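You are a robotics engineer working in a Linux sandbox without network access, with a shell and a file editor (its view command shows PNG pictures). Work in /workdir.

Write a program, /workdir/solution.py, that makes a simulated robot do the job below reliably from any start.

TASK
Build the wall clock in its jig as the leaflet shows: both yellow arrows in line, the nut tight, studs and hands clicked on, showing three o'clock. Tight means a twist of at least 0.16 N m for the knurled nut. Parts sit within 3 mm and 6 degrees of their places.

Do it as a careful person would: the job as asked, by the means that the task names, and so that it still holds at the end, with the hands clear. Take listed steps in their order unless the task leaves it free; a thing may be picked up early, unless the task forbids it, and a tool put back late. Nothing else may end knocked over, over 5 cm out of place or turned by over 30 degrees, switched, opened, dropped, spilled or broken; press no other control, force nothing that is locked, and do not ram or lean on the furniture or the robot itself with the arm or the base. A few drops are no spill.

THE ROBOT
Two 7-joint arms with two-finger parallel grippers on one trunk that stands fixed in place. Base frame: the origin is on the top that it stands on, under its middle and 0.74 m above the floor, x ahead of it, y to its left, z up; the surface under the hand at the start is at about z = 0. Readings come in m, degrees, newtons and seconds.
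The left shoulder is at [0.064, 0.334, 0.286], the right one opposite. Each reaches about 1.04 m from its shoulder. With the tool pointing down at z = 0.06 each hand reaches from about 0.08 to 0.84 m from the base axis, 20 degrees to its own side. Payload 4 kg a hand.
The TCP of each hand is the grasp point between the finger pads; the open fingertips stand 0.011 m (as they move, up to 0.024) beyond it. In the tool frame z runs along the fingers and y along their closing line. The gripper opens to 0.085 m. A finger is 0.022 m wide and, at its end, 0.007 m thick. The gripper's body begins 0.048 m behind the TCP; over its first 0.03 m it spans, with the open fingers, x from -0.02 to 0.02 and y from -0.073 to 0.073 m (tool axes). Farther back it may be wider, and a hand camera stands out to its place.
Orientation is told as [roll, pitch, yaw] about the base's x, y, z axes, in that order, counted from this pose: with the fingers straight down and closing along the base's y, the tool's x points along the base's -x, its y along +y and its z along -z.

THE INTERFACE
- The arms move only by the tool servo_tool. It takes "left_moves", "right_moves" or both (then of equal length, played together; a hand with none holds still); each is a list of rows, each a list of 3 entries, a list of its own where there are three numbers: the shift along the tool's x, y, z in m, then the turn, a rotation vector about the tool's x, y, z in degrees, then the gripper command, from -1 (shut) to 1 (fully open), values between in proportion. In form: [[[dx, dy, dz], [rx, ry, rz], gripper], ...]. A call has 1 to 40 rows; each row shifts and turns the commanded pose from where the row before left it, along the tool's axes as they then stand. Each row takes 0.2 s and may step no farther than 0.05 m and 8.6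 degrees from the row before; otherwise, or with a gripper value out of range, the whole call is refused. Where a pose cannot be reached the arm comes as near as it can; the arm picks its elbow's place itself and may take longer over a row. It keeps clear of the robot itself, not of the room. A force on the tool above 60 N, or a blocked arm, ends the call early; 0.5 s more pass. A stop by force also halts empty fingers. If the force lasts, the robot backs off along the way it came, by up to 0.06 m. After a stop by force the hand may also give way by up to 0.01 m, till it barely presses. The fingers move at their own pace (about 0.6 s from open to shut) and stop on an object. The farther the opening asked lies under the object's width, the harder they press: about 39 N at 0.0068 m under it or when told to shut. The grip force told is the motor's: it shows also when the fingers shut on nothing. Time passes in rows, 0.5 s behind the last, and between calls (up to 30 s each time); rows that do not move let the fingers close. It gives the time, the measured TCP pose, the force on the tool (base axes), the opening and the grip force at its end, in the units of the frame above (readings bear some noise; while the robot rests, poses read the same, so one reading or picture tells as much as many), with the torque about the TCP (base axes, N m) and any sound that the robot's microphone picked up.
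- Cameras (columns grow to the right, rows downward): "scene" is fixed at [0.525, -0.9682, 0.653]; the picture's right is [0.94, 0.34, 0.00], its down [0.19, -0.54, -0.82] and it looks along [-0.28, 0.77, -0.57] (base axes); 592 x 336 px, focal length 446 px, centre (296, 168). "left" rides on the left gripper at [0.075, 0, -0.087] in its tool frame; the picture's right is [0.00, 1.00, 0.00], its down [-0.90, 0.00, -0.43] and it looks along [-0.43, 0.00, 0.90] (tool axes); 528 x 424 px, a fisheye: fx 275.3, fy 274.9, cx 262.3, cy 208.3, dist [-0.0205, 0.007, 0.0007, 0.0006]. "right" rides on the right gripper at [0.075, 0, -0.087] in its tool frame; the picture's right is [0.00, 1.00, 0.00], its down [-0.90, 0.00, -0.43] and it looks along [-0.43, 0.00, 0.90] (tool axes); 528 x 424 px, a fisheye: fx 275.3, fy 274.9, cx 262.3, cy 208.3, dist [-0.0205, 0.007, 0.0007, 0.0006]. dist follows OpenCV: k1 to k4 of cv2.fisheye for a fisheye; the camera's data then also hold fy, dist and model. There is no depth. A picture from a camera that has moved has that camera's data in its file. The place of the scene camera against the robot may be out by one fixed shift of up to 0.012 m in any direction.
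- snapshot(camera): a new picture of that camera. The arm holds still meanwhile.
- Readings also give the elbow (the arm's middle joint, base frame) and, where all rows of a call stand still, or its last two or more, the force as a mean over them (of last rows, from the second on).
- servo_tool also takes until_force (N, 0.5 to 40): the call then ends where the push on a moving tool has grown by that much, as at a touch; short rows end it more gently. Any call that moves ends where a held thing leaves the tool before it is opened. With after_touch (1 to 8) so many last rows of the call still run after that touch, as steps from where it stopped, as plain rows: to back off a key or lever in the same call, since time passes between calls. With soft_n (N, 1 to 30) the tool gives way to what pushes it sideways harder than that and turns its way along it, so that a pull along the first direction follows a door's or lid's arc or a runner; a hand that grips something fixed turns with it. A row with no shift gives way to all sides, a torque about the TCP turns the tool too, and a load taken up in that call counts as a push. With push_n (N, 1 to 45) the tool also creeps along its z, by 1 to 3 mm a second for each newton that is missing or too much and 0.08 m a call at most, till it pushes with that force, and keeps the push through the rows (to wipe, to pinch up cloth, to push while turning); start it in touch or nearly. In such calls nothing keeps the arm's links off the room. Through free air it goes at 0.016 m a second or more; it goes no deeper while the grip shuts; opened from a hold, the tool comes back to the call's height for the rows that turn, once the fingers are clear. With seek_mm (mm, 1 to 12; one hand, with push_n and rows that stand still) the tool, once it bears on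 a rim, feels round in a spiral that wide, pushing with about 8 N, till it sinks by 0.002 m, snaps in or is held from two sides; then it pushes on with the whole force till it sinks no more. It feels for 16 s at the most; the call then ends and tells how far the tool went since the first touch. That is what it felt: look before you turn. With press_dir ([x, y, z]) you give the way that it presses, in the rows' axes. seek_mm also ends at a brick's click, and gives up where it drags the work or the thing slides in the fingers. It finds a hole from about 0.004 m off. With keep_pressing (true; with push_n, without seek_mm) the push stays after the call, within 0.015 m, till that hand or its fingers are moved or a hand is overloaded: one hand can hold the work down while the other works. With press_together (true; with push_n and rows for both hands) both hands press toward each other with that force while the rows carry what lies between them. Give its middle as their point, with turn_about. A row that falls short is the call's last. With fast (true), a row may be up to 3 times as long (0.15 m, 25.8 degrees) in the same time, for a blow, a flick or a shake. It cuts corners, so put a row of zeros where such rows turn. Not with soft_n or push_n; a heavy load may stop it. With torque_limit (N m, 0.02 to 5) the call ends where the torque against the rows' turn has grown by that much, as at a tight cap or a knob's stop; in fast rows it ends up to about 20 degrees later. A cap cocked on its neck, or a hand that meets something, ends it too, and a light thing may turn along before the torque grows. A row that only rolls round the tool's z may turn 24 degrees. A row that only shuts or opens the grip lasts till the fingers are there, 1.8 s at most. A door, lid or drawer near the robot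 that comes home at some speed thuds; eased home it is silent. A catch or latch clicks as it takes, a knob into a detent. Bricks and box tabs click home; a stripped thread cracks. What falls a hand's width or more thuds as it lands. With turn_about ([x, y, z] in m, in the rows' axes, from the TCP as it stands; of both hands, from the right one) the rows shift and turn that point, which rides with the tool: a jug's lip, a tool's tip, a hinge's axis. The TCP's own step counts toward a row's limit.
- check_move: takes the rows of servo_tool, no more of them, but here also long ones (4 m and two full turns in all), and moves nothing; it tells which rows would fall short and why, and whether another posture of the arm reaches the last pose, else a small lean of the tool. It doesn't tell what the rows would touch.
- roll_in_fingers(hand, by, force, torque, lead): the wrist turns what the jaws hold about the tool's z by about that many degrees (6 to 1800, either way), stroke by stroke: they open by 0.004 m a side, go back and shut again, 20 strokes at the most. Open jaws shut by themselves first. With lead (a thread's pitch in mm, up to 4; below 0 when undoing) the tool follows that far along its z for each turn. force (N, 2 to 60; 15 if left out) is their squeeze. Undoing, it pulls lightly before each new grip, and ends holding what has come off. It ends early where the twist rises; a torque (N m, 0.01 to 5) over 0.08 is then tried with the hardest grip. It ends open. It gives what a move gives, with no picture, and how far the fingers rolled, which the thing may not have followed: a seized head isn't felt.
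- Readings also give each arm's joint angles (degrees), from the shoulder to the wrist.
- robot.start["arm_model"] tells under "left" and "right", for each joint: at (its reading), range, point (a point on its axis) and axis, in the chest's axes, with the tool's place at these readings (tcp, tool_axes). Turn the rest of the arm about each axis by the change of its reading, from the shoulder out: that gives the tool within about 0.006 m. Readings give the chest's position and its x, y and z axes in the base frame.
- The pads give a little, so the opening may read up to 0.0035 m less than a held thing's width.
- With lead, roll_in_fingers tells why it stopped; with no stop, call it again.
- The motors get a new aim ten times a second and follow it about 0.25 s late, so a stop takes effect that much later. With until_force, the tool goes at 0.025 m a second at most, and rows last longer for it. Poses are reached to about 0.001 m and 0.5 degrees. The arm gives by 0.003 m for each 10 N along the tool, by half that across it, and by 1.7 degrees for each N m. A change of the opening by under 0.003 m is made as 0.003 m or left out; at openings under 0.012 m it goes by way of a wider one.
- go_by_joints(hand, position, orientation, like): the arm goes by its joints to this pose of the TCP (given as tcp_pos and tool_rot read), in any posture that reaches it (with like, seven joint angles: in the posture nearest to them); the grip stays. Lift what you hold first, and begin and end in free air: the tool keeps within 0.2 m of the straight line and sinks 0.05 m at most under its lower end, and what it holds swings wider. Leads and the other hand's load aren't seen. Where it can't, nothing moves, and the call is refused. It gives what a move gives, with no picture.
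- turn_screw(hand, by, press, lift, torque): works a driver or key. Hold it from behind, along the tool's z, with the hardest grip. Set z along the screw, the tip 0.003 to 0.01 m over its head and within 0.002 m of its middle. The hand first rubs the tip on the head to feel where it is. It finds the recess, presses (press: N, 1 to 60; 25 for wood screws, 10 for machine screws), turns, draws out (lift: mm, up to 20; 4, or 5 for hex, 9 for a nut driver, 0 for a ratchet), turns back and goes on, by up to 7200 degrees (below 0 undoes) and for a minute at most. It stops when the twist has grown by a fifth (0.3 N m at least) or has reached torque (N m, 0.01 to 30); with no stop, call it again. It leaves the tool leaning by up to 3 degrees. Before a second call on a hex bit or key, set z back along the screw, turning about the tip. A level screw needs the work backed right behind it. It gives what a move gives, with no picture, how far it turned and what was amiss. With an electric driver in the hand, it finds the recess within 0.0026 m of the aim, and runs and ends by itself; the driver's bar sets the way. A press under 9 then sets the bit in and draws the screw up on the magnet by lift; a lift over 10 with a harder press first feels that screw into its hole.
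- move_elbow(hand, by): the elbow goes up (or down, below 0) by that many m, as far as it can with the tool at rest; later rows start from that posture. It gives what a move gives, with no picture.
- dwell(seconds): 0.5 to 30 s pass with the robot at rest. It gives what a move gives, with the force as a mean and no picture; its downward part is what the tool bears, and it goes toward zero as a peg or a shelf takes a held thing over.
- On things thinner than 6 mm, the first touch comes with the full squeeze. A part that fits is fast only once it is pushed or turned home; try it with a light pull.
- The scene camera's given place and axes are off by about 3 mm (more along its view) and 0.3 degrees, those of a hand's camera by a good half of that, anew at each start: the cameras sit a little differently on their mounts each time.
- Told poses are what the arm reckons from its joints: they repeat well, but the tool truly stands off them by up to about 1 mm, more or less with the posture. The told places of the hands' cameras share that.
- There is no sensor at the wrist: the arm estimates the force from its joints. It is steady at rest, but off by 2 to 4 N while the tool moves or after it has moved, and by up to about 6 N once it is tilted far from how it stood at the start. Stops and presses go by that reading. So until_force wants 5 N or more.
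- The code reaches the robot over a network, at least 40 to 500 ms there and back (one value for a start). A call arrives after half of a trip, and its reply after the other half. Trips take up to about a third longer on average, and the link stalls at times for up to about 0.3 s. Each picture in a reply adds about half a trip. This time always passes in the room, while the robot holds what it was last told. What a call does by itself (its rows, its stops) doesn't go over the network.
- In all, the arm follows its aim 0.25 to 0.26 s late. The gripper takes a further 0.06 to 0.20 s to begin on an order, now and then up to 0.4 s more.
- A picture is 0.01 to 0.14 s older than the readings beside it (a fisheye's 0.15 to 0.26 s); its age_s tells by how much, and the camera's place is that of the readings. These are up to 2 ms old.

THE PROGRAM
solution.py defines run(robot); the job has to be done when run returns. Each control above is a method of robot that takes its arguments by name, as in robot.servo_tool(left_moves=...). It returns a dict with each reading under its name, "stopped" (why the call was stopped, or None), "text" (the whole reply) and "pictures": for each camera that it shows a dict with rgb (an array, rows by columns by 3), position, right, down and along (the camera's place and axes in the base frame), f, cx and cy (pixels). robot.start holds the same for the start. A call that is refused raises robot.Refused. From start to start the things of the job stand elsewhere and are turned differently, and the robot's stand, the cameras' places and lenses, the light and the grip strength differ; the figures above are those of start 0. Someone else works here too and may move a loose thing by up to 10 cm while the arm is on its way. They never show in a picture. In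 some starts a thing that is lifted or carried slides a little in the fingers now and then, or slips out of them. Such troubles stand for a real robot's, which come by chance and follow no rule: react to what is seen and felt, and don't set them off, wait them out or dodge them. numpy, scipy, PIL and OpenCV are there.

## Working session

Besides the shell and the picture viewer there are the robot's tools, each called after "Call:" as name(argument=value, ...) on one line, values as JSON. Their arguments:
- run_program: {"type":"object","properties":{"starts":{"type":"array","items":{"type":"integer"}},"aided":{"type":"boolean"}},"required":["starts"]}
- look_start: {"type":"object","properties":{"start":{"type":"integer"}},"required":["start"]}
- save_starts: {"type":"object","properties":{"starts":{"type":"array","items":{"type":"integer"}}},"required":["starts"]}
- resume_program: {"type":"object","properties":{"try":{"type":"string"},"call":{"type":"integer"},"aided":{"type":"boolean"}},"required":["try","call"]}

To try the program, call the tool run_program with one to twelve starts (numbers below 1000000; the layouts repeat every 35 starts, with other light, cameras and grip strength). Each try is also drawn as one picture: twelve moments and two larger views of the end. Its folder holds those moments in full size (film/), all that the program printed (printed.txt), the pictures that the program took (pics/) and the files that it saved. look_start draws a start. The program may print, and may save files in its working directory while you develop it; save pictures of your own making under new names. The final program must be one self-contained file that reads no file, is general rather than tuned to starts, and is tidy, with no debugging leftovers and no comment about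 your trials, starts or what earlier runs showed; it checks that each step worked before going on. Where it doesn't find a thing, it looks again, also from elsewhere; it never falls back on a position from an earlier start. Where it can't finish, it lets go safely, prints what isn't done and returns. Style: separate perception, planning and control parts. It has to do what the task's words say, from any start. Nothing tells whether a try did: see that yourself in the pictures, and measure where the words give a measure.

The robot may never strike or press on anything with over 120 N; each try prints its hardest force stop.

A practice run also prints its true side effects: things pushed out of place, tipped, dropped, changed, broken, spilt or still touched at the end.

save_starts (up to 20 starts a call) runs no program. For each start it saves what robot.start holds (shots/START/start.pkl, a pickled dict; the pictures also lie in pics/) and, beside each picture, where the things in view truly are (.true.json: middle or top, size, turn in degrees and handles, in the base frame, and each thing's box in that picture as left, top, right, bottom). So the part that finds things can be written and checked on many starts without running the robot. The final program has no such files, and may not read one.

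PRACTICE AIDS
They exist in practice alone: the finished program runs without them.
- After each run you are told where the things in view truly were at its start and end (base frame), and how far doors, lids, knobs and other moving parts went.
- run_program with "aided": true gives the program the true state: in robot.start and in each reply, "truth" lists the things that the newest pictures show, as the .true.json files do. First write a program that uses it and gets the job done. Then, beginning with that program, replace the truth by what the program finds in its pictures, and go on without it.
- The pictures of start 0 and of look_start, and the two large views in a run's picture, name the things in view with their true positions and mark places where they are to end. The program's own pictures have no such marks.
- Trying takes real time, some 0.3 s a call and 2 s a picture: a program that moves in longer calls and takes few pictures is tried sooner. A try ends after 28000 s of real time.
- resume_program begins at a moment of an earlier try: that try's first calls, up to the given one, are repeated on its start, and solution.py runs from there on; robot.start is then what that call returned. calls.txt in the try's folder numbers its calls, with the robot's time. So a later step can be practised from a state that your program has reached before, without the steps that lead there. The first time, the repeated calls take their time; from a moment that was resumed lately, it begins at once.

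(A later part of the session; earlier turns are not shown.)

```bash
cd /workdir; cat src/50_scene.py src/40_finding.py
```

```text
# ======================================================================================
# Perception: what is known of the scene
# ======================================================================================

class Part:
    """A part with its pose. Trust is how well pictures bore it out; it sinks as tries on it fail."""

    def __init__(self, kind, pose, trust=1.0, measured=True):
        self.kind, self.pose, self.trust, self.measured = kind, pose, trust, measured

    @property
    def body(self):
        return self.kind.shape, self.pose

    @property
    def middle(self):
        return self.pose.apply(self.kind.middle)

    def covers(self, point, eye):
        """Whether the part lies on the line of sight through a point."""
        beyond = point + unit(point - eye) * 0.03
        return self.kind.shape.hides(self.pose.local(eye), self.pose.local([beyond]), 2.2 * MM)[0]


class Scene:
    """The fixtures, the parts that lie about, and the parts that are built in."""

    def __init__(self):
        self.jig = self.leaflet = None
        self.room = [(TABLE, Pose()), (UNSEEN, Pose()), *TRUNK]
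        self.fixtures = []
        self.loose = []
        self.built = []

    def furnish(self, jig, leaflet):
        self.jig, self.leaflet = jig, leaflet
        self.room = [(TABLE, Pose()), (LEAFLET_STAND, leaflet), (SURROUNDINGS, Pose(leaflet.p, jig.R)), *TRUNK]
        self.fixtures = [(JIG, jig)]

    def lying(self, kind):
        """The loose parts of a kind, the most trusted first."""
        return sorted((part for part in self.loose if part.kind is kind), key=lambda part: -part.trust)

    def wanted(self, kind):
        """How many parts of a kind are still to be built in."""
        return kind.count - sum(part.kind is kind for part in self.built)

    def missing(self, kind):
        """How many of the wanted parts of a kind haven't been found for sure."""
        return max(0, self.wanted(kind) - sum(part.trust > kind.least_score + 0.08 for part in self.lying(kind)))

    def supports(self):
        """What small parts may lie on or be hidden by."""
        return self.fixtures + [part.body for part in self.built + self.lying(DISC_KIND)]

    def screens(self):
        """What stands high enough to hide parts from above."""
        return self.room[1:] + [body for body in self.supports() if body[0] not in (TRAY, RACK)]

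    def bodies(self, but=None):
        return self.room + self.fixtures + [part.body for part in self.built + self.loose if part is not but]

    def ground(self, points):
        """The height of what lies under each point."""
        tops = [(shape.top_under(pose.local(points)), pose.p[2]) for shape, pose in self.supports()]
        return np.max([np.where(top > 0, top + level, 0.0) for top, level in tops], 0)

    def settled(self, kind, pose):
        """A measured pose, lowered or raised onto what the part nearly rests on."""
        feet = pose.apply(kind.feet)
        gap = (feet[:, 2] - self.ground(feet)).min()
        return pose.raised(-gap) if abs(gap) < 2.6 * MM else pose

    @property
    def base(self):
        """What the next parts are built onto: the movement, and later the disc."""
        return [part for part in self.built if part.kind in (MOVEMENT_KIND, DISC_KIND)][-1]

    @property
    def shaft(self):
        return self.built[0].pose

    def refit_clock(self, view, screens=()):
        """Follows the clock, which has some play in its jig, in a picture; tells whether that showed it."""
        def refit(shape, part, guesses, play, twist):
            hiding = [*screens, *(other.body for other in self.built if other is not part)]
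            return max((fit_outline(shape, guess, [view], (play, play, 0.1), (0.05, 0.05, twist), screens=hiding,
                                    reaches=(reach, 0.6 * reach, 3, 2, 1.5, 1.5)) for guess, reach in guesses),
                       key=lambda fit: fit.score)

        def follow(part, fit, parts):
            motion = Pose.level([*fit.pose.p[:2], part.pose.p[2]], fit.pose.yaw) @ part.pose.inverse()
            for each in parts:
                each.pose = motion @ each.pose

        movement, base = self.built[0], self.base
        if base is not movement:
            disc = refit(DISC, base, [(base.pose, 4), (base.pose, 12)], 3, 3)
            if disc.score < 0.35:
                return False
            follow(base, disc, self.built)
        guesses = [(movement.pose.shifted(offset), 4) for offset in [0 * X, *(2 * MM * COMPASS[::2])]]
        shaft = refit(SHAFT, movement, guesses, 2, 0.05)
        seen = shaft.score > 0.42 and shaft.length > 15 and apart(shaft.pose.p, base.pose.p) < (
            4 * MM if base is movement else 2 * MM)
        if seen:
            follow(movement, shaft, [part for part in self.built if part.kind not in (DISC_KIND, *STUD_KINDS)])
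        return seen or base is not movement

    def confirm(self, part, view):
        """Brings a loose part's pose up to date from one picture; tells whether it is still there."""
        look, kind = CloseLook([view], self.supports()), part.kind
        fit = max((look.judge(kind, fit_outline(
            kind.shape, part.pose, [view], (2, 2, 0.1), (0.1, 0.1, 8), reaches=(reach, 3, 2, 1.5, 1.5),
            screens=self.supports(), tint=finish.tint).pose, finish)
            for reach in (3, 7) for finish in (kind.finish, Finish(None, kind.finish.hue))), key=lambda fit: fit.score)
        part.measured = fit.score > 0.85 * kind.least_score
        if part.measured:
            part.pose = fit.pose
        return part.measured

    def find_on_seat(self, kind, seat, view):
        """The best fit for a part that sits on its seat or stands straight above it."""
        look = CloseLook([view], self.supports())
        play = 2.5 if kind is MOVEMENT_KIND else 0.4
        return max((look.judge(kind, fit_outline(
            kind.shape, seat.raised(height * MM), [view], (play, play, 1), (0.3, 0.3, 4), screens=self.supports(),
            reaches=(2 + 2 * play, 3, 2, 1.5, 1.5), tint=kind.finish.tint).pose)
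            for height in range(0, 3 if kind is MOVEMENT_KIND else 24, 2)), key=lambda fit: fit.score)

    def take_stock(self, views, place, radius):
        """Brings the list of loose parts round a place into line with close pictures of it."""
        look, eye = CloseLook(views, self.supports()), views[0].camera.p
        plan = Plan(views[0], place, radius + 0.045, self.room[1:])

        def within(point, slack=0.0):
            return apart(point, place) < radius + slack and all(
                view.shows(point[None] + unit(view.camera.p - point) * 0.016, self.screens())[0] for view in views)

        def clash(part, others):
            return any(part.covers(other.middle, eye) or other.covers(part.middle, eye) for other in others)

        stale = [part for part in self.loose if part.kind is not DISC_KIND and within(part.middle)]
        self.loose = [part for part in self.loose if part not in stale]
        taken = [part for part in self.loose + self.built if part.kind not in (DISC_KIND, MOVEMENT_KIND)]
        taken += self.lying(MOVEMENT_KIND)
        found = []
        for kind in filter(self.missing, SMALL_KINDS):
            fits = [look.judge(kind, look.refine(kind, part.pose)) for part in stale if part.kind is kind]
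            for match in plan.matches(kind.shape, kind.middle, usual_rests(kind), kind.finish, kind.count + 2):
                middle = match.pose.apply(kind.middle)
                plain = [part for _, part in found if part.trust > 0.55 and part.kind.radius > 1.3 * kind.radius]
                if (match.score > 0.3 and within(middle, 0.008)
                        and not any(part.covers(middle, eye) for part in taken + plain)):
                    fits.append(look.recognise(kind, match.pose))
            trusts = [fit.score * look.likelihood(kind, fit.pose) ** 0.2 for fit in fits]
            found += [(look.merit(kind, fit), Part(kind, self.settled(kind, fit.pose), trust))
                      for fit, trust in zip(fits, trusts) if trust > kind.least_score]
        for _, part in sorted(found, key=lambda entry: -entry[0]):
            if not clash(part, taken):
                taken.append(part)
                self.loose.append(part)


def measure_load(view, load):
    """A held part's pose in the tool frame, as it shows between the fingers."""
    look = CloseLook([view], [])
    guess = view.tool @ load.pose
    middle = guess.apply(load.kind.middle)
    fits = [look.judge(load.kind, fit_outline(
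        load.kind.shape, guess.turned(turn(view.tool.R[:, 1], tip), middle), [view], (2, 0.4, 0.3), (0.4, 1.5, 3),
        view.tool.R, (reach, 3, 2, 1.5, 1.5), tint=load.kind.finish.tint).pose) for reach in (3, 7) for tip in (0,)]
    best = max(fits, key=lambda fit: fit.score)
    return Fit(view.tool.inverse() @ best.pose, best.score)


class Survey:
    """Pictures from high up of the table round a place, and the spots in them that may hold a part."""

    SHARP = 1.75 * MM

    def __init__(self, scene, centre, radius):
        self.scene, self.centre, self.radius = scene, centre, radius
        self.views, self.aims, self.checked = [], [], []
        self._matches = functools.lru_cache(maxsize=None)(self._match)
        self._plans = functools.lru_cache(maxsize=None)(self._redraw)

    def next_aim(self):
        """Where to point the camera next; None once all has been seen."""
        ticks = np.arange(-self.radius, self.radius, 0.03)
        cells = np.stack(np.meshgrid(self.centre[0] + ticks, self.centre[1] + ticks, [0.012]), -1).reshape(-1, 3)
        cells = cells[(apart(cells, self.centre) < self.radius) & (cells[:, 0] > -0.05)]
        for shape, pose in self.scene.room[1:] + self.scene.supports():
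            for height in (0.006, 0.045):
                cells = cells[shape.distance(pose.local(cells + Z * height)) > 4 * MM]
        for aim in self.aims:
            cells = cells[apart(cells, aim) > 0.07]
        for view in self.views:
            near = np.linalg.norm(cells - view.camera.p, axis=1) < self.SHARP * view.focal[0]
            cells = cells[~(view.shows(cells, self.scene.screens()) & near)]
        if not len(cells):
            return None
        worth = np.exp(-(apart(cells, self.centre) / (0.6 * self.radius)) ** 2)
        gain = np.exp(-(apart(cells[:, None], cells) / 0.13) ** 2) @ worth
        self.aims.append(cells[gain.argmax()] * [1.0, 1.0, 0.0])
        return self.aims[-1]

    def _redraw(self, view):
        plans = [Plan(view, view.at_height(view.centre - [0, 60], 0.012), 0.33, self.scene.screens())]
        if self.scene.built:
            top = self.scene.ground(self.scene.jig.apply([[0.04, 0.0, 0.075]]))[0]
            plans.append(Plan(view, self.scene.jig.p + Z * (top + 0.006), 0.1, self.scene.room[1:]))
        return plans

    def _match(self, view, kind):
        matches = [match for plan in self._plans(view)
                   for match in plan.matches(kind.shape, kind.middle, usual_rests(kind), kind.finish, 6 + kind.count)]
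        if kind in STUD_KINDS:
            return matches
        look = CloseLook([view], [])
        return [Fit(match.pose, (match.score + look.judge(kind, look.refine(kind, match.pose)).score) / 2)
                for match in matches]

    def best_sighting(self, kind):
        """The most promising place for a part that hasn't had a close look yet, with its score."""
        known = [part for part in self.scene.loose + self.scene.built if part.kind in SMALL_KINDS]
        sightings = [(match.score, match.pose.apply(kind.middle), view)
                     for view in self.views for match in self._matches(view, kind)]
        for score, place, view in sorted(sightings, key=lambda sighting: -sighting[0]):
            if (apart(place, self.centre) < self.radius and all(apart(place, spot) > 0.025 for spot in self.checked)
                    and not any(part.covers(place, view.camera.p) for part in known)):
                return score, place
        return 0.0, None


# ======================================================================================
# Perception: finding things
# ======================================================================================

COMPASS = np.array([direction(angle) for angle in range(0, 360, 45)])


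def edge_field(colour, finish, blur):
    """Edges beside a hue as complex numbers of size 0 to 1: up the tint, or with doubled angle for any step."""
    rise_y, rise_x = np.gradient(finish.tint(colour) if finish.tint else colour, axis=(0, 1))
    field = rise_x + 1j * rise_y
    if not finish.tint:
        field = (field ** 2).sum(-1)
        field /= np.sqrt(np.abs(field)) + 1e-9
    size = np.abs(field).astype(np.float32)
    field /= np.sqrt(size ** 2 + (0.7 * cv2.dilate(size, np.ones((7, 7), np.uint8))) ** 2 + 0.04 ** 2) / 1.22
    if finish.hue:
        field *= cv2.dilate(cv2.blur(finish.hue(colour).astype(np.float32), (2, 2)), np.ones((5, 5), np.uint8))
    return cv2.GaussianBlur(np.dstack([field.real, field.imag]).astype(np.float32), (0, 0), blur)


def edge_template(inward, finish):
    """What the edge field holds on an outline with these inward normals."""
    angles = np.arctan2(inward[:, 1], inward[:, 0]) * (1 if finish.tint else 2)
    return np.c_[np.cos(angles), np.sin(angles)]


def correlate(field, offsets, template, low, high):
    """For the cells from low to high: how well an edge field bears out an outline at these offsets from them."""
    cells = np.round(offsets).astype(int)
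    first, last = cells.min(0), cells.max(0)
    kernel = np.zeros((*(last - first + 1)[::-1], 2), np.float32)
    np.add.at(kernel, tuple((cells - first).T[::-1]), template / len(cells))
    shift = np.c_[np.eye(2), -(low + first)]
    window = cv2.warpAffine(field, shift, tuple(map(int, high - low + last - first + 1)), flags=cv2.INTER_NEAREST)
    return cv2.matchTemplate(window, kernel, cv2.TM_CCORR)


class Plan:
    """A picture redrawn as if seen from straight above a level plane."""

    def __init__(self, view, centre, span, screens=()):
        self.view = view
        self.cell = float(np.clip(view.pixel_size(centre) * 1.1, 1 * MM, 2 * MM))
        ticks = np.arange(-span, span, self.cell)
        self.points = np.stack(np.meshgrid(centre[0] + ticks, centre[1] + ticks, centre[2:]), -1)[:, :, 0]
        coarse = self.points[::4, ::4]
        shown = view.shows(coarse.reshape(-1, 3), screens).reshape(coarse.shape[:2]).astype(np.uint8)
        shown = cv2.resize(shown, self.points.shape[1::-1], interpolation=cv2.INTER_NEAREST)
        self.shown = cv2.erode(shown, np.ones((5, 5), np.uint8))
        self.colour = np.log(view.sample(view.project(self.points)) + 0.05)

    def matches(self, shape, middle, rotations, finish=PLAIN, count=1):
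        """The best places for a shape's outline from above, with the shape's given point on the plane."""
        field = edge_field(self.colour, finish, 0.8) * self.shown[..., None]
        best, which = np.full(self.shown.shape, -1.0), np.zeros(self.shown.shape, int)
        for number, rotation in enumerate(rotations):
            points, tangents = shape.outline(Pose(-rotation @ middle, rotation), Z * 50.0)
            keep = (np.abs(tangents[:, 2]) < 0.9) & (np.abs(points[:, 2]) < 0.012)
            score = correlate(field, points[keep, :2] / self.cell, edge_template(np.cross(Z, tangents[keep]), finish),
                              np.zeros(2), np.array(best.shape[::-1]) - 1)
            which[score > best] = number
            best = np.maximum(best, score)
        peaks = np.argwhere((best == cv2.dilate(best, np.ones((9, 9), np.uint8))) & (best > 0.1))
        peaks = sorted(map(tuple, peaks), key=lambda cell: -best[cell])[:count]
        return [Fit(Pose(self.points[cell] - rotations[which[cell]] @ middle, rotations[which[cell]]),
                    float(best[cell])) for cell in peaks]


def find_fixture(view, shape, level, screens):
    """The best place for a jig, tray or rack in a picture from high up; level is the height of its top."""
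    plan = Plan(view, view.at_height(view.centre - [0, 40], level), 0.42, screens)
    fits = [fit_outline(shape, match.pose, [view], (5, 5, 0.1), (0.1, 0.1, 4), screens=screens)
            for match in plan.matches(shape, Z * level, yaws(5), count=4)]
    return max((fit for fit in fits if view.shows(fit.pose.apply(shape.points), screens).mean() > 0.8),
               key=lambda fit: fit.score, default=Fit(Pose(), 0.0))


def find_leaflet(view, jig):
    """The best place for the white sheet that leans back behind the jig."""
    guesses = [jig @ Pose([ahead, aside, 0.0], turn(Y, LEAFLET_LEAN))
               for ahead in np.arange(0.14, 0.32, 0.02) for aside in np.arange(-0.12, 0.13, 0.03)]
    fits = [fit_outline(LEAFLET, guess, [view], (15, 20, 0.1), (0.1, 0.1, 3), jig.R, (10, 6, 3, 2), tint=whiteness)
            for guess in guesses]
    return max(fits, key=lambda fit: fit.score * fit.length)


def measure_disc(views, rough, screens=()):
    """The disc near a rough pose, turned to its yellow arrow; the score is nil if no arrow shows."""
    depth = 6 if len(views) > 1 else 0.1
    pose = fit_outline(DISC, rough, views, (8, 8, depth), (0.1, 0.1, 0.1), reaches=(10, 6, 3), screens=screens).pose
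    angles = np.arange(0.0, 360.0, 2.0)
    ring = pose.apply([(ARROW_RING * direction(angle) + DISC_THICKNESS * Z) * MM for angle in angles])
    yellow = np.zeros(len(angles))
    for view in views:
        colour = np.log(view.sample(view.project(ring)) + 0.05)
        tinge = colour[:, :2].min(1) - colour[:, 2]
        yellow = np.maximum(yellow, (tinge - max(0.0, np.median(tinge))) * view.shows(ring, screens))
    yellow = sum(np.roll(yellow, step) for step in range(-2, 3)) / 5
    if yellow.max() < 0.22:
        return Fit(pose, 0.0)
    pose = pose @ Pose.level(np.zeros(3), angles[yellow.argmax()])
    return fit_outline(DISC, pose, views, (3, 3, depth), (0.1, 0.1, 3), screens=screens)


def find_disc(view, screens):
    """The best place for the disc, on its pedestal or on the table, in a picture from high up."""
    top = Z * DISC_THICKNESS * MM
    plans = [Plan(view, view.at_height(view.centre - [0, 40], level + top[2]), 0.42, screens)
             for level in (PEDESTAL.high[2], 0.0)]
    fits = [measure_disc([view], match.pose, screens)
            for plan in plans for match in plan.matches(DISC, top, [np.eye(3)], count=2)]
    return max(fits, key=lambda fit: fit.score, default=Fit(Pose(), 0.0))


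def yaws(step, rotation=np.eye(3)):
    return [turn(Z, yaw) @ rotation for yaw in np.arange(0.0, 360.0, step)]


def usual_rests(kind):
    """The ways in which a part most often lies."""
    if kind.two_sided:
        return [np.eye(3)]
    if kind.spins:
        return [np.eye(3), *yaws(30, turn(Y, 90)), *(yaws(45, turn(Y, 45)) if kind is GOLD_KIND else [])]
    return yaws(6) + ([] if kind is MOVEMENT_KIND else yaws(6, turn(X, 90)))


def all_rests(kind, seen):
    """The ways in which a part may lie whose outline from above looks as with the given rotation."""
    if kind.spins:
        tilts = np.arange(0, 91 if kind.two_sided else 181, 15)
        return [rotation for tilt in tilts
                for rotation in yaws(360.0 / max(1, round(20 * np.sin(np.radians(tilt)))), turn(Y, tilt))]
    if kind is MOVEMENT_KIND:
        return [turn(Z, yaw) @ seen for yaw in (-4, 0, 4, 86, 90, 94, 176, 180, 184, 266, 270, 274)]
    return [turn(Z, heading(seen[:, 0]) + back + yaw) @ turn(Y, pitch) @ turn(X, roll)
            for back in (0, 180) for yaw in (-8, -4, 0, 4, 8) for pitch in (-40, -25, -12, 0, 12, 25, 40)
            for roll in (0, 45, -45, 90, -90, 180)]


class CloseLook:
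    """Pictures of one place from close by, in which parts are recognised and measured."""

    def __init__(self, views, supports):
        self.views, self.supports = views, supports
        self.field = functools.lru_cache(maxsize=None)(
            lambda view, finish, blur: edge_field(np.log(view.rgb + 0.05), finish, blur))

    @staticmethod
    def _outline(view, kind, pose):
        """Points on a part's outline, their pixels, and the inward normals there."""
        points, tangents = kind.shape.outline(pose, view.camera.p)
        pixels = view.project(points)
        return points, pixels, unit(view.project(points + tangents * 1e-5) - pixels)[:, ::-1] * [1.0, -1.0]

    def judge(self, kind, pose, finish=None):
        """How well the pictures bear out a part at a pose (up to 1), and the length of its outline in sight."""
        finish = finish or kind.finish
        agreement, hue, sides, total = [], [], [], 0
        for view in self.views:
            points, pixels, inward = self._outline(view, kind, pose)
            shown = view.shows(points + unit(view.camera.p - points) * 2 * MM, self.supports)
            total, pixels, inward = total + len(points), pixels[shown], inward[shown]
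            if not shown.any():
                return Fit(pose, 0.0)
            edges = view.sample(pixels, self.field(view, finish, 0.6))
            agreement.append((edges * edge_template(inward, finish)).sum(1))
            hue.append(finish.hue(np.log(view.sample(pixels + 2.2 * inward) + 0.05)) if finish.hue else [1])
            sides.append(inward)
        agreement, sides = np.concatenate(agreement), np.vstack(sides)
        facing = np.maximum(0.0, sides @ COMPASS[:, :2].T) ** 2
        weakest_sides = np.sort(agreement @ facing / (facing.sum(0) + 1.0))[:3]
        score = (agreement.mean() + weakest_sides.mean()) / 2 * ramp(np.concatenate(hue).mean(), 0.2, 0.6)
        return Fit(pose, max(0.0, float(score * ramp(len(agreement) / total, 0.3, 0.55))),
                   len(agreement) * kind.shape.spacing / len(self.views))

    def _candidates(self, kind, spot, rotations):
        """Rough poses, the best first, for a part whose middle lies near the first line of sight to a spot."""
        sight = shortest_turn(Z, self.views[0].camera.p - spot)
        across = np.arange(-1.0, 1.01, 0.125) * max(0.008, 0.3 * kind.radius)
        places = spot + np.stack(np.meshgrid(across, across, np.arange(-16, 17) * MM), -1).reshape(-1, 3) @ sight.T
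        scores = np.zeros((len(rotations), len(places)), np.float32)
        for view in self.views:
            field, centre = self.field(view, kind.finish, 1.0), view.project(spot)
            cells = np.round(np.clip(view.project(places), centre - 60, centre + 60)).astype(int)
            low, high = cells.min(0), cells.max(0)
            for row, rotation in zip(scores, rotations):
                _, pixels, inward = self._outline(view, kind, Pose(spot - rotation @ kind.middle, rotation))
                match = correlate(field, pixels - centre, edge_template(inward, kind.finish), low, high)
                row += match[tuple((cells - low).T[::-1])] * len(pixels) ** 0.4
        return [Pose(places[scores[i].argmax()] - rotations[i] @ kind.middle, rotations[i])
                for i in np.argsort(-scores.max(1))]

    def refine(self, kind, pose):
        tip = 0.1 if kind.is_steady(pose.R) else 8.0
        return fit_outline(kind.shape, pose, self.views, (2, 2, 3), (tip, tip, 12), reaches=(3, 2.5, 2, 1.5, 1.5),
                           screens=self.supports, tint=kind.finish.tint).pose

    def likelihood(self, kind, pose):
        """From 0 to 1; low for a part that would hover, sink into something, topple or stand on its head."""
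        feet = pose.apply(kind.feet)
        for shape, place in self.supports:
            feet = feet[~shape.in_hole(place.local(feet))]
        if not len(feet):
            return 0.0
        gaps = np.min([feet[:, 2]] + [shape.distance(place.local(feet)) for shape, place in self.supports], 0)
        touching = gaps < max(gaps.min(), 0.0) + 1.5 * MM
        overhang = ((feet[touching] - pose.apply(kind.shape.points.mean(0))) @ COMPASS.T).min(0).max()
        propped = np.ptp((feet[:, 2] - gaps)[touching]) > 2.5 * MM
        rests = max(np.exp(-(gaps.min() / (3 * MM)) ** 2), 0.45 if gaps.min() > 0 else 0.1)
        steady = 1.0 if kind.is_steady(pose.R) else 0.88 if propped else 0.55
        upside_down = pose.tilt > 125 and not kind.two_sided and kind is not GOLD_KIND
        return rests * steady * (1.0 - 0.4 * ramp(overhang, 1 * MM, 3 * MM)) * (0.8 if upside_down else 1.0)

    def merit(self, kind, fit):
        """How much of the pictures a fit explains, and how likely it is."""
        return fit.score ** 3 * fit.length * self.likelihood(kind, fit.pose)

    def recognise(self, kind, rough):
        """The pose of a part that best explains the pictures near a rough one."""
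        poses = self._candidates(kind, rough.apply(kind.middle), all_rests(kind, rough.R))
        if self.judge(kind, poses[0]).score < 0.5 * kind.least_score:
            return Fit(rough, 0.0)
        groups = collections.defaultdict(list)
        for pose in poses:
            steady = kind.is_steady(pose.R)
            group = groups[round(pose.tilt / 45) if steady else None]
            if len(group) < (2 if steady else 4) and all(kind.turn_between(pose, other) > 25 for other in group):
                group.append(pose)
        return max((self.judge(kind, self.refine(kind, pose)) for group in groups.values() for pose in group),
                   key=lambda fit: self.merit(kind, fit))
```

```bash
cd /workdir; cat src/65_grasps.py
```

```text
# ======================================================================================
# Planning: grasps and places
# ======================================================================================

STAND_OFF = 0.045
LIFT = 0.05
PAD_CLEARANCE = 0.8 * MM
MAX_LEAN, MAX_INCLINE = 63.0, 36.0
TOPPLING = 55
JIG_SHADOW = 0.12


class Grip:
    """A way to hold a part: closing lines, the width along them, and a patch for the pads to cover (mm)."""

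    def __init__(self, lines, width, patch, least_cover, squeeze=99.0, cost=0.0):
        self.lines, self.width, self.patch = lines, width * MM, np.array(patch) * MM
        self.least_cover, self.clench, self.cost = least_cover, max(0.0, width - squeeze) * MM, cost
        self.centre = self.patch.mean(0)


def along_axis(low, high):
    return np.linspace(low * Z, high * Z, 19)


def across_axis(radius, height):
    return [np.r_[spot, height] for share in (0.5, 1.0) for spot in circle(radius * share, sides=10)]


AROUND = [direction(angle) for angle in range(0, 360, 15)]
END_GRIP = Grip([Z, -Z], 15.5, across_axis(2.2, 1.25), 0.95, cost=1.0)
HUB_GRIPS = [Grip([direction(angle) for angle in (90, 270, 75, 105, 255, 285)], 14.0, along_axis(1, 7), 0.55),
             Grip([Z, -Z], 7.0, across_axis(6, 3.5), 0.3, cost=0.5)]
GRIPS = {MOVEMENT_KIND: [Grip(AROUND[::6], 55.6, along_axis(8, 16), 0.75, squeeze=18)],
         RUBBER_KIND: [Grip(AROUND, 26.0, along_axis(-1.7, 2), 0.2, squeeze=3)],
         STEEL_KIND: [Grip(AROUND, 22.8, along_axis(-1.3, 1.6), 0.15, squeeze=3)],
         NUT_KIND: [Grip(AROUND, 23.2, along_axis(1.5, 7), 0.6, squeeze=3)],
         GOLD_KIND: [Grip(AROUND, 17.6, along_axis(0, 9), 0.4), END_GRIP],
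         WHITE_KIND: [Grip(AROUND, 11.8, along_axis(0, 9), 0.4), END_GRIP],
         HOUR_KIND: HUB_GRIPS, MINUTE_KIND: HUB_GRIPS}


class Grasp:
    """The tool's pose in a part's frame, and the room (m) that each open pad leaves."""

    def __init__(self, grip, tool, spare):
        self.grip, self.tool, self.spare = grip, tool, spare
        self.opening = grip.width + 2 * spare
        self.probes = hand_probes(self.opening, 0.8, spare / MM)

    @property
    def slant(self):
        return angle_between(-self.tool.axis, Z)

    def pad_corners(self):
        """The corners of the open fingertips, in the part's frame."""
        return self.tool.apply([[x * PAD_HALF_WIDTH, side * (self.opening / 2 + y), fingertip(self.grip.width)]
                                for x in (-1, 1) for side in (-1, 1) for y in (0.0, 7.5 * MM)])


def backed(tool, distance):
    return tool.shifted(-tool.axis * distance)


def tidy_pose(kind, pose):
    """The same pose of a round part with its upper face as z and its y axis level."""
    if kind.two_sided and pose.tilt > 90:
        pose = pose @ Pose(2 * kind.middle, turn(X, 180))
    return Pose(pose.p, turn(Z, heading(pose.axis)) @ turn(Y, pose.tilt)) if kind.spins else pose


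class Load:
    """A part in a hand, with its pose in the tool frame."""

    def __init__(self, kind, grasp, pose):
        """The pads have centred the part and squared it to their closing line."""
        self.kind, self.grasp = kind, grasp
        centre = pose.apply(grasp.grip.centre)
        self.place(pose.turned(shortest_turn(pose.R @ grasp.tool.R[:, 1], Y), centre).shifted(-centre[1] * Y))

    def place(self, pose):
        self.pose, self.grasp = pose, Grasp(self.grasp.grip, pose.inverse(), self.grasp.spare)


class Seat:
    """A part's place in the clock: on the jig for the movement, else on the movement or the disc.

    In mm from the seat: the pads stay above floor, and below catch a part can no longer miss its way.
    The tool slants by no more than slant.
    """

    LIMITS = {MOVEMENT_KIND: (8.5, 2.5, 15), DISC_KIND: (0.0, 0.0, 0), RUBBER_KIND: (-4.5, 16.0, 40),
              STEEL_KIND: (-4.5, 6.0, 40), NUT_KIND: (1.0, 9.0, 3), GOLD_KIND: (2.0, 4.0, 15),
              WHITE_KIND: (2.0, 4.0, 15), HOUR_KIND: (1.0, 4.0, 15), MINUTE_KIND: (1.0, 4.0, 15)}

    def __init__(self, scene, kind, offset, yaw=0.0, name=None):
        self.scene, self.kind, self.name = scene, kind, name or kind.name
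        self.offset = Pose.level(np.array(offset) * MM, yaw)
        floor, catch, self.slant = self.LIMITS[kind]
        self.floor, self.catch = floor * MM, catch * MM
        self.on_shaft = kind is not MOVEMENT_KIND and kind not in STUD_KINDS
        self.clicks = kind in STUD_KINDS + HAND_KINDS

    @property
    def pose(self):
        if self.kind is MOVEMENT_KIND:
            return self.scene.jig @ self.offset
        pose = Pose(Z * DISC_LEVEL * MM, self.scene.jig.R) if self.kind is DISC_KIND else self.scene.base.pose @ self.offset
        return Pose([*self.scene.shaft.p[:2], pose.p[2]], pose.R) if self.on_shaft else pose

    @property
    def clearance(self):
        """How high over the seat the held part begins to feel its way down."""
        if self.on_shaft:
            return (SHAFT_TOP + 3) * MM - self.pose.p[2]
        return 0.012 if self.kind is MOVEMENT_KIND else 0.009

    @property
    def hover(self):
        """How high over the seat the held part is looked at."""
        return self.clearance + 0.012 if self.on_shaft else 0.035

    def lean(self, axes):
        """How far the tool leans here if it holds the part with these axes; None if it can't."""
        slant = angle_between(-axes[:, 2], Z)
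        return slant if slant <= self.slant else None

    def suits(self, grasp):
        """Whether a part can still be put in that has shifted in the fingers."""
        return grasp.slant < self.slant + 6 and grasp.pad_corners()[:, 2].min() > self.floor - 2.5 * MM

    def bears(self, part):
        """Whether a loose part stands on the seat, or over it, so that it only has to be driven home."""
        return (self.kind is not MOVEMENT_KIND and apart(part.pose.p, self.pose.p) < 3.5 * MM
                and self.kind.turn_between(part.pose, self.pose) < (15 if self.kind.spins else 5))

    def drop(self, grasp):
        """How far above the seat the part is let go, so that the pads stay clear."""
        return max(0.0, PAD_CLEARANCE - grasp.pad_corners()[:, 2].min())

    def tools(self, grasp):
        spins = range(0, 360, 20) if self.kind.spins else [0]
        return [[(self.pose @ Pose.level(np.zeros(3), spin) @ grasp.tool).raised(self.drop(grasp)) for spin in spins]]


def leaflet_steps(scene):
    """The seats in the order in which the leaflet fills them."""
    hours = sorted(HOUR_SPOTS, key=lambda hour: (hour % 3 > 0, hour % 12))
    studs = [Seat(scene, WHITE_KIND if hour % 3 else GOLD_KIND, HOUR_SPOTS[hour] + Z * DISC_THICKNESS,
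                  name=f"stud at {hour}") for hour in hours]
    return [Seat(scene, MOVEMENT_KIND, Z * POCKET_FLOOR), Seat(scene, RUBBER_KIND, Z * MOVEMENT_HEIGHT),
            Seat(scene, DISC_KIND, Z * 0), Seat(scene, STEEL_KIND, Z * DISC_THICKNESS), Seat(scene, NUT_KIND, Z * 15.3),
            *studs, Seat(scene, HOUR_KIND, Z * 24.4, yaw=-90.0), Seat(scene, MINUTE_KIND, Z * 32.2)]


class Rest:
    """Free spots on the table where a part may be left with a given tilt; with None, as it lies now."""

    hover = 0.035

    def __init__(self, scene, part, tilt):
        self.scene, self.part, self.tilt = scene, part, tilt
        self.now_up = part.pose.R[2]
        self.floor = part.kind.shape.low[2] + PAD_CLEARANCE if tilt == 0 else -1.0

    def spots(self):
        scene, here = self.scene, self.part.middle * [1.0, 1.0, 0.0]
        standing = [pose.apply(shape.vertices()) for shape, pose in scene.fixtures + TRUNK]
        standing += [part.middle[None] for part in scene.loose if part.pose.p[2] < 0.02]
        standing += [scene.leaflet.apply([[0.0, side * 0.15, 0.0] for side in (-1, 1)])]
        table = cv2.convexHull(np.vstack(standing)[:, :2].astype(np.float32))
        ticks = np.arange(-0.45, 0.45, 0.02)
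        spots = np.stack(np.meshgrid(ticks, ticks, [0.0]), -1).reshape(-1, 3) + scene.jig.p
        spots = spots[[cv2.pointPolygonTest(table, tuple(spot[:2]), False) > 0 for spot in spots]]
        stays = self.tilt is not None and self.part.pose.tilt - self.tilt > 20 and self.part.middle[2] < 0.02
        spots = np.vstack([here, spots]) if stays else spots[apart(spots, here) > 0.04]
        room = np.min([shape.distance(pose.local(spots + Z * height)) for height in (0.005, 0.055)
                       for shape, pose in scene.bodies(but=self.part)[1:]], 0) - self.part.kind.radius
        free = (room > 0.008) & (apart(spots, scene.jig.p) > JIG_SHADOW + 0.03) & (spots[:, 0] > 0.1)
        cost = apart(spots, here) + 0.5 * apart(spots, scene.jig.p) + 15 * np.maximum(0.0, 0.03 - room)
        chosen = []
        for spot in spots[free][np.argsort(cost[free])]:
            if len(chosen) < 8 and all(apart(spot, other) > 0.06 for other in chosen):
                chosen.append(spot)
        return chosen

    def _up(self, axes):
        """The direction in the part's frame that is to point up."""
        if self.tilt is None:
            return self.now_up
        return turn(np.cross(Z, -axes[:, 2]) + 1e-9 * X, self.tilt) @ Z

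    def lean(self, axes):
        up = self._up(axes)
        lean = angle_between(up, -axes[:, 2])
        return lean if lean <= MAX_LEAN and abs(angle_between(up, axes[:, 1]) - 90) <= MAX_INCLINE else None

    def tools(self, grasp):
        kind, up = self.part.kind, self._up(grasp.tool.R)
        lowest = min((kind.shape.vertices() @ up).min(), (grasp.pad_corners() @ up).min() - 0.5 * MM)
        pose = Pose(np.zeros(3), shortest_turn(up, Z))
        pose = pose.shifted(-pose.apply(kind.middle) * [1.0, 1.0, 0.0] - Z * lowest)
        return [[Pose.level(spot, spin) @ pose @ grasp.tool for spin in range(0, 360, 20)] for spot in self.spots]


def ways_to_rest(scene, part):
    """How a part can be brought nearer to standing free and upright, the best way first."""
    tilts = [0, 90] if part.kind in STUD_KINDS else [0, TOPPLING, 90]
    return [Rest(scene, part, tilt) for tilt in [*(t for t in tilts if t == 0 or t < part.pose.tilt - 20), None]]


class Transfer:
    """Which arm takes a part with which grasp, from which posture, and to what goal."""

    def __init__(self, part, grasp, goal, arm, posture, cost):
        self.part, self.grasp, self.goal, self.arm, self.posture, self.cost = part, grasp, goal, arm, posture, cost


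class GraspPlanner:
    """Chooses how a part is taken, so that it can be put where it is to go."""

    SIDES, DEPTHS = np.meshgrid(np.arange(-12, 12.1, 0.5) * MM, np.arange(-3, 8.1, 0.25) * MM)

    def __init__(self, crew):
        self.crew, self.scene = crew, crew.scene
        self.failed = []

    def _stigma(self, tool):
        """What it costs to try much the same grasp as one that failed."""
        return 1.5 * sum(tool.gap(other)[0] < 0.012 and tool.gap(other)[1] < 25 for other in self.failed)

    @staticmethod
    def _tool_axes(pose, line):
        """The ways (in the part's frame) in which the tool may stand with its pads closing along a line."""
        up = pose.R[2]
        if abs(angle_between(up, line) - 90) > MAX_INCLINE:
            return []
        down = unit(line * (line @ up) - up)
        approaches = [turn(line, lean) @ down for lean in (0, 12, -12, 28, -28, 45, -45, 60, -60)]
        if abs(line[2]) < 0.01 and pose.tilt < 55:
            approaches = [-Z, *(approach for approach in approaches if angle_between(approach, -Z) > 6)]
        return [np.array([np.cross(line, approach), line, approach]).T for approach in approaches]

    def _place_pads(self, pose, grip, axes, floor, spare):
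        """Tool poses that cover enough of a patch with the fingertips above both floors, each with its cost.

        The first covers it best; the others keep the pads as far to either side as will do.
        """
        sides, depths = self.SIDES.ravel(), self.DEPTHS.ravel()
        patch = (grip.patch - grip.centre) @ axes
        cover = ((np.abs(patch[:, :1] - sides) < PAD_HALF_WIDTH - 0.8 * MM) & (patch[:, 2:] < depths)).mean(0)
        tips = grip.centre + np.outer(sides, axes[:, 0]) + np.outer(depths, axes[:, 2])
        half_span = grip.width / 2 + spare + 7.5 * MM
        ground = self.scene.ground(pose.apply(grip.centre + np.outer([-1, 1], axes[:, 1]) * (half_span - 6 * MM))).max()

        def lowest(up):
            return tips @ up - abs(axes[:, 0] @ up) * PAD_HALF_WIDTH - abs(axes[:, 1] @ up) * half_span

        good = ((lowest(Z) >= floor - 1e-6) & (lowest(pose.R[2]) + pose.p[2] >= ground + PAD_CLEARANCE - 1e-6)
                & (cover >= grip.least_cover))
        chosen = []
        for aside in (0.0, 7 * MM, -7 * MM) if good.any() else ():
            best = np.argmax(np.where(good, cover - (40 if aside else 4) * np.abs(sides - aside) - 3 * depths, -9.0))
            if all(abs(sides[best] - sides[other]) > 2.5 * MM for other in chosen):
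                chosen.append(best)
        return [(2 * (1 - cover[best]) + (best != chosen[0]), Pose(tips[best] - axes[:, 2] * fingertip(grip.width), axes))
                for best in chosen]

    def _grasps(self, part, goal, spare):
        """Grasps that suit a part and its goal, each with how awkward it is."""
        up = part.pose.R[2]
        for grip in GRIPS[part.kind]:
            for axes in (axes for line in grip.lines for axes in self._tool_axes(part.pose, line)):
                lean = goal.lean(axes)
                if lean is None:
                    continue
                sight = angle_between(axes @ MOUNT.axis, -up)
                angles = np.array([angle_between(axes[:, 2], -up) / 55, lean / (25 if isinstance(goal, Seat) else 55),
                                   (angle_between(axes[:, 1], up) - 90) / 20, max(0.0, sight - 45) / 30])
                for cost, tool in self._place_pads(part.pose, grip, axes, goal.floor, spare):
                    yield grip.cost + angles @ angles + cost, Grasp(grip, tool, spare)

    @staticmethod
    def approach(mover, part, grasp):
        """The posture from which a grasp can be made and the part lifted without touching anything; or None."""
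        tool = part.pose @ grasp.tool
        way = [*(backed(tool, back * MM) for back in (0, 1.5, 8, 18, 30, 45)), tool.raised(0.02), tool.raised(LIFT)]
        if not all(mover.hand_fits(pose, 0.0, grasp.probes) for pose in way):
            return None
        return mover.posture_for(backed(tool, STAND_OFF), [tool, tool.raised(LIFT)])

    def can_go_on(self, part):
        """Whether a hand could take a part as it lies and bring it nearer to its seat."""
        part.pose = tidy_pose(part.kind, part.pose)
        goal = Seat(self.scene, part.kind, Z * 0) if part.pose.tilt < 20 else ways_to_rest(self.scene, part)[-2]
        movers = [self.crew.planner(arm) for arm in self.crew.arms()]
        approaches = ((mover, grasp, self.approach(mover, part, grasp))
                      for _, grasp in self._grasps(part, goal, 6 * MM) for mover in movers)
        return any(isinstance(goal, Seat) or any(self.landings(mover, goal, grasp, posture))
                   for mover, grasp, posture in approaches if posture is not None)

    @staticmethod
    def landings(mover, goal, grasp, joints, useful=lambda tool: True):
        """Ways from a posture to a goal, easy ones first: the cost, the posture above it and the tool's pose."""
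        start = mover.chain.forward(joints)[0]
        for rank, tools in enumerate(goal.tools(grasp)):
            options = []
            for tool in sorted(tools, key=lambda tool: start.gap(tool)[1]):
                above = tool.raised(goal.hover)
                if len(options) < 3 and all(mover.hand_fits(pose, 0.0, grasp.probes)
                                            for pose in (tool, backed(tool, 0.02).raised(0.015), above)):
                    posture = mover.posture_for(above, [tool])
                    if posture is not None and useful(tool):
                        options.append((mover.chain.effort(joints, posture) + 0.05 * rank, posture, tool))
            yield from sorted(options, key=lambda option: option[0])

    def _best(self, part, goal, arms):
        options = [(cost + toll + self._stigma(part.pose @ grasp.tool), grasp)
                   for spare, toll in ((6 * MM, 0.0), (3.5 * MM, 0.6), (2 * MM, 1.6))
                   for cost, grasp in self._grasps(part, goal, spare)]
        best = None
        for arm in arms:
            mover, tried = self.crew.planner(arm, but=part), 0
            for cost, grasp in sorted(options, key=lambda o: o[0] + arm.pose.gap(part.pose @ o[1].tool)[1] / 600):
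                if tried == 8 or (best and cost + self.crew.toll(arm) + 0.15 > best.cost):
                    continue
                posture = self.approach(mover, part, grasp)
                if posture is None:
                    continue
                tried += 1
                landing = next(self.landings(mover, goal, grasp, posture), None)
                if landing and (not best or cost + self.crew.effort(arm, posture) + landing[0] < best.cost):
                    best = Transfer(part, grasp, goal, arm, posture, cost + self.crew.effort(arm, posture) + landing[0])
        return best

    def transfer(self, errands, arms=None):
        """The easiest transfer for the first errand (a part and a goal) that allows one; None if none does."""
        for part, goal in errands:
            part.pose = tidy_pose(part.kind, part.pose)
            transfer = self._best(part, goal, arms or self.crew.arms())
            if transfer is not None:
                return transfer
        return None


class Straddle:
    """Two half open hands that straddle the disc's rim from opposite sides; the leader's camera rides inward."""

    OPENING = 0.06
    TOUCH = np.sqrt((DISC_RADIUS * MM) ** 2 - (OPENING / 2) ** 2) + PAD_HALF_WIDTH
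    WIDE, BESIDE, TIGHT, HIGH = 0.03, 0.008, -0.007, 0.06
    CARRY = 0.105

    def __init__(self, leader, follower, side):
        self.arms, self.side = (leader, follower), side
        self.postures, self.cost = None, 0.0

    def tools(self, disc, gap):
        """Both tools' poses at a gap from the rim."""
        axes, height = tool_down(self.side + 180), Z * (1 * MM + fingertip(self.OPENING))
        return [disc @ Pose(sense * direction(self.side) * (self.TOUCH + gap) + height, axes) for sense in (1, -1)]

    def check(self, crew, disc, target):
        """Whether both arms can take the disc and carry it to the target; notes their first postures."""
        def at(pose, height):
            return pose.raised(height - pose.p[2])

        stops = [(disc.pose.raised(self.HIGH), self.WIDE), (disc.pose, self.BESIDE), (at(disc.pose, self.CARRY), 0.0),
                 (at(target, self.CARRY), 0.0), (target.raised(-0.002), self.TIGHT), (target, self.BESIDE)]
        paths = list(zip(*(self.tools(pose, gap) for pose, gap in stops)))
        movers = [Mover(arm.chain, crew.scene.bodies(but=disc), hand_probes(self.OPENING, 1.5)) for arm in self.arms]
        if not all(mover.hand_fits(tool) for mover, path in zip(movers, paths) for tool in path):
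            return False
        self.postures = [mover.posture_for(path[0], path[1:]) for mover, path in zip(movers, paths)]
        if any(posture is None for posture in self.postures):
            return False
        ends = [arm.chain.follow(posture, path[1:])[-1] for arm, posture, path in zip(self.arms, self.postures, paths)]
        self.cost = sum(arm.chain.strain(joints) for pair in (self.postures, ends) for arm, joints in zip(self.arms, pair))
        return not any(touches(self.arms[0].chain.limbs(first)[1], self.arms[1].chain.bodies(second)[:3], 0.075)
                       for first, second in (self.postures, ends))


def plan_straddle(crew, disc, target):
    """The easiest way to carry the disc to its target, turning it as far toward the target's yaw as can be."""
    swing = wrap(target.yaw - disc.pose.yaw)
    for most in (90, 60, 30, 0):
        goal = Pose.level(target.p, disc.pose.yaw + np.clip(swing, -most, most))
        options = [Straddle(*arms, side) for arms in (crew.arms(), crew.arms()[::-1]) for side in range(0, 360, 10)]
        options = [option for option in options if option.check(crew, disc, goal)]
        if options:
            return min(options, key=lambda option: option.cost), goal
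    return None, None
```

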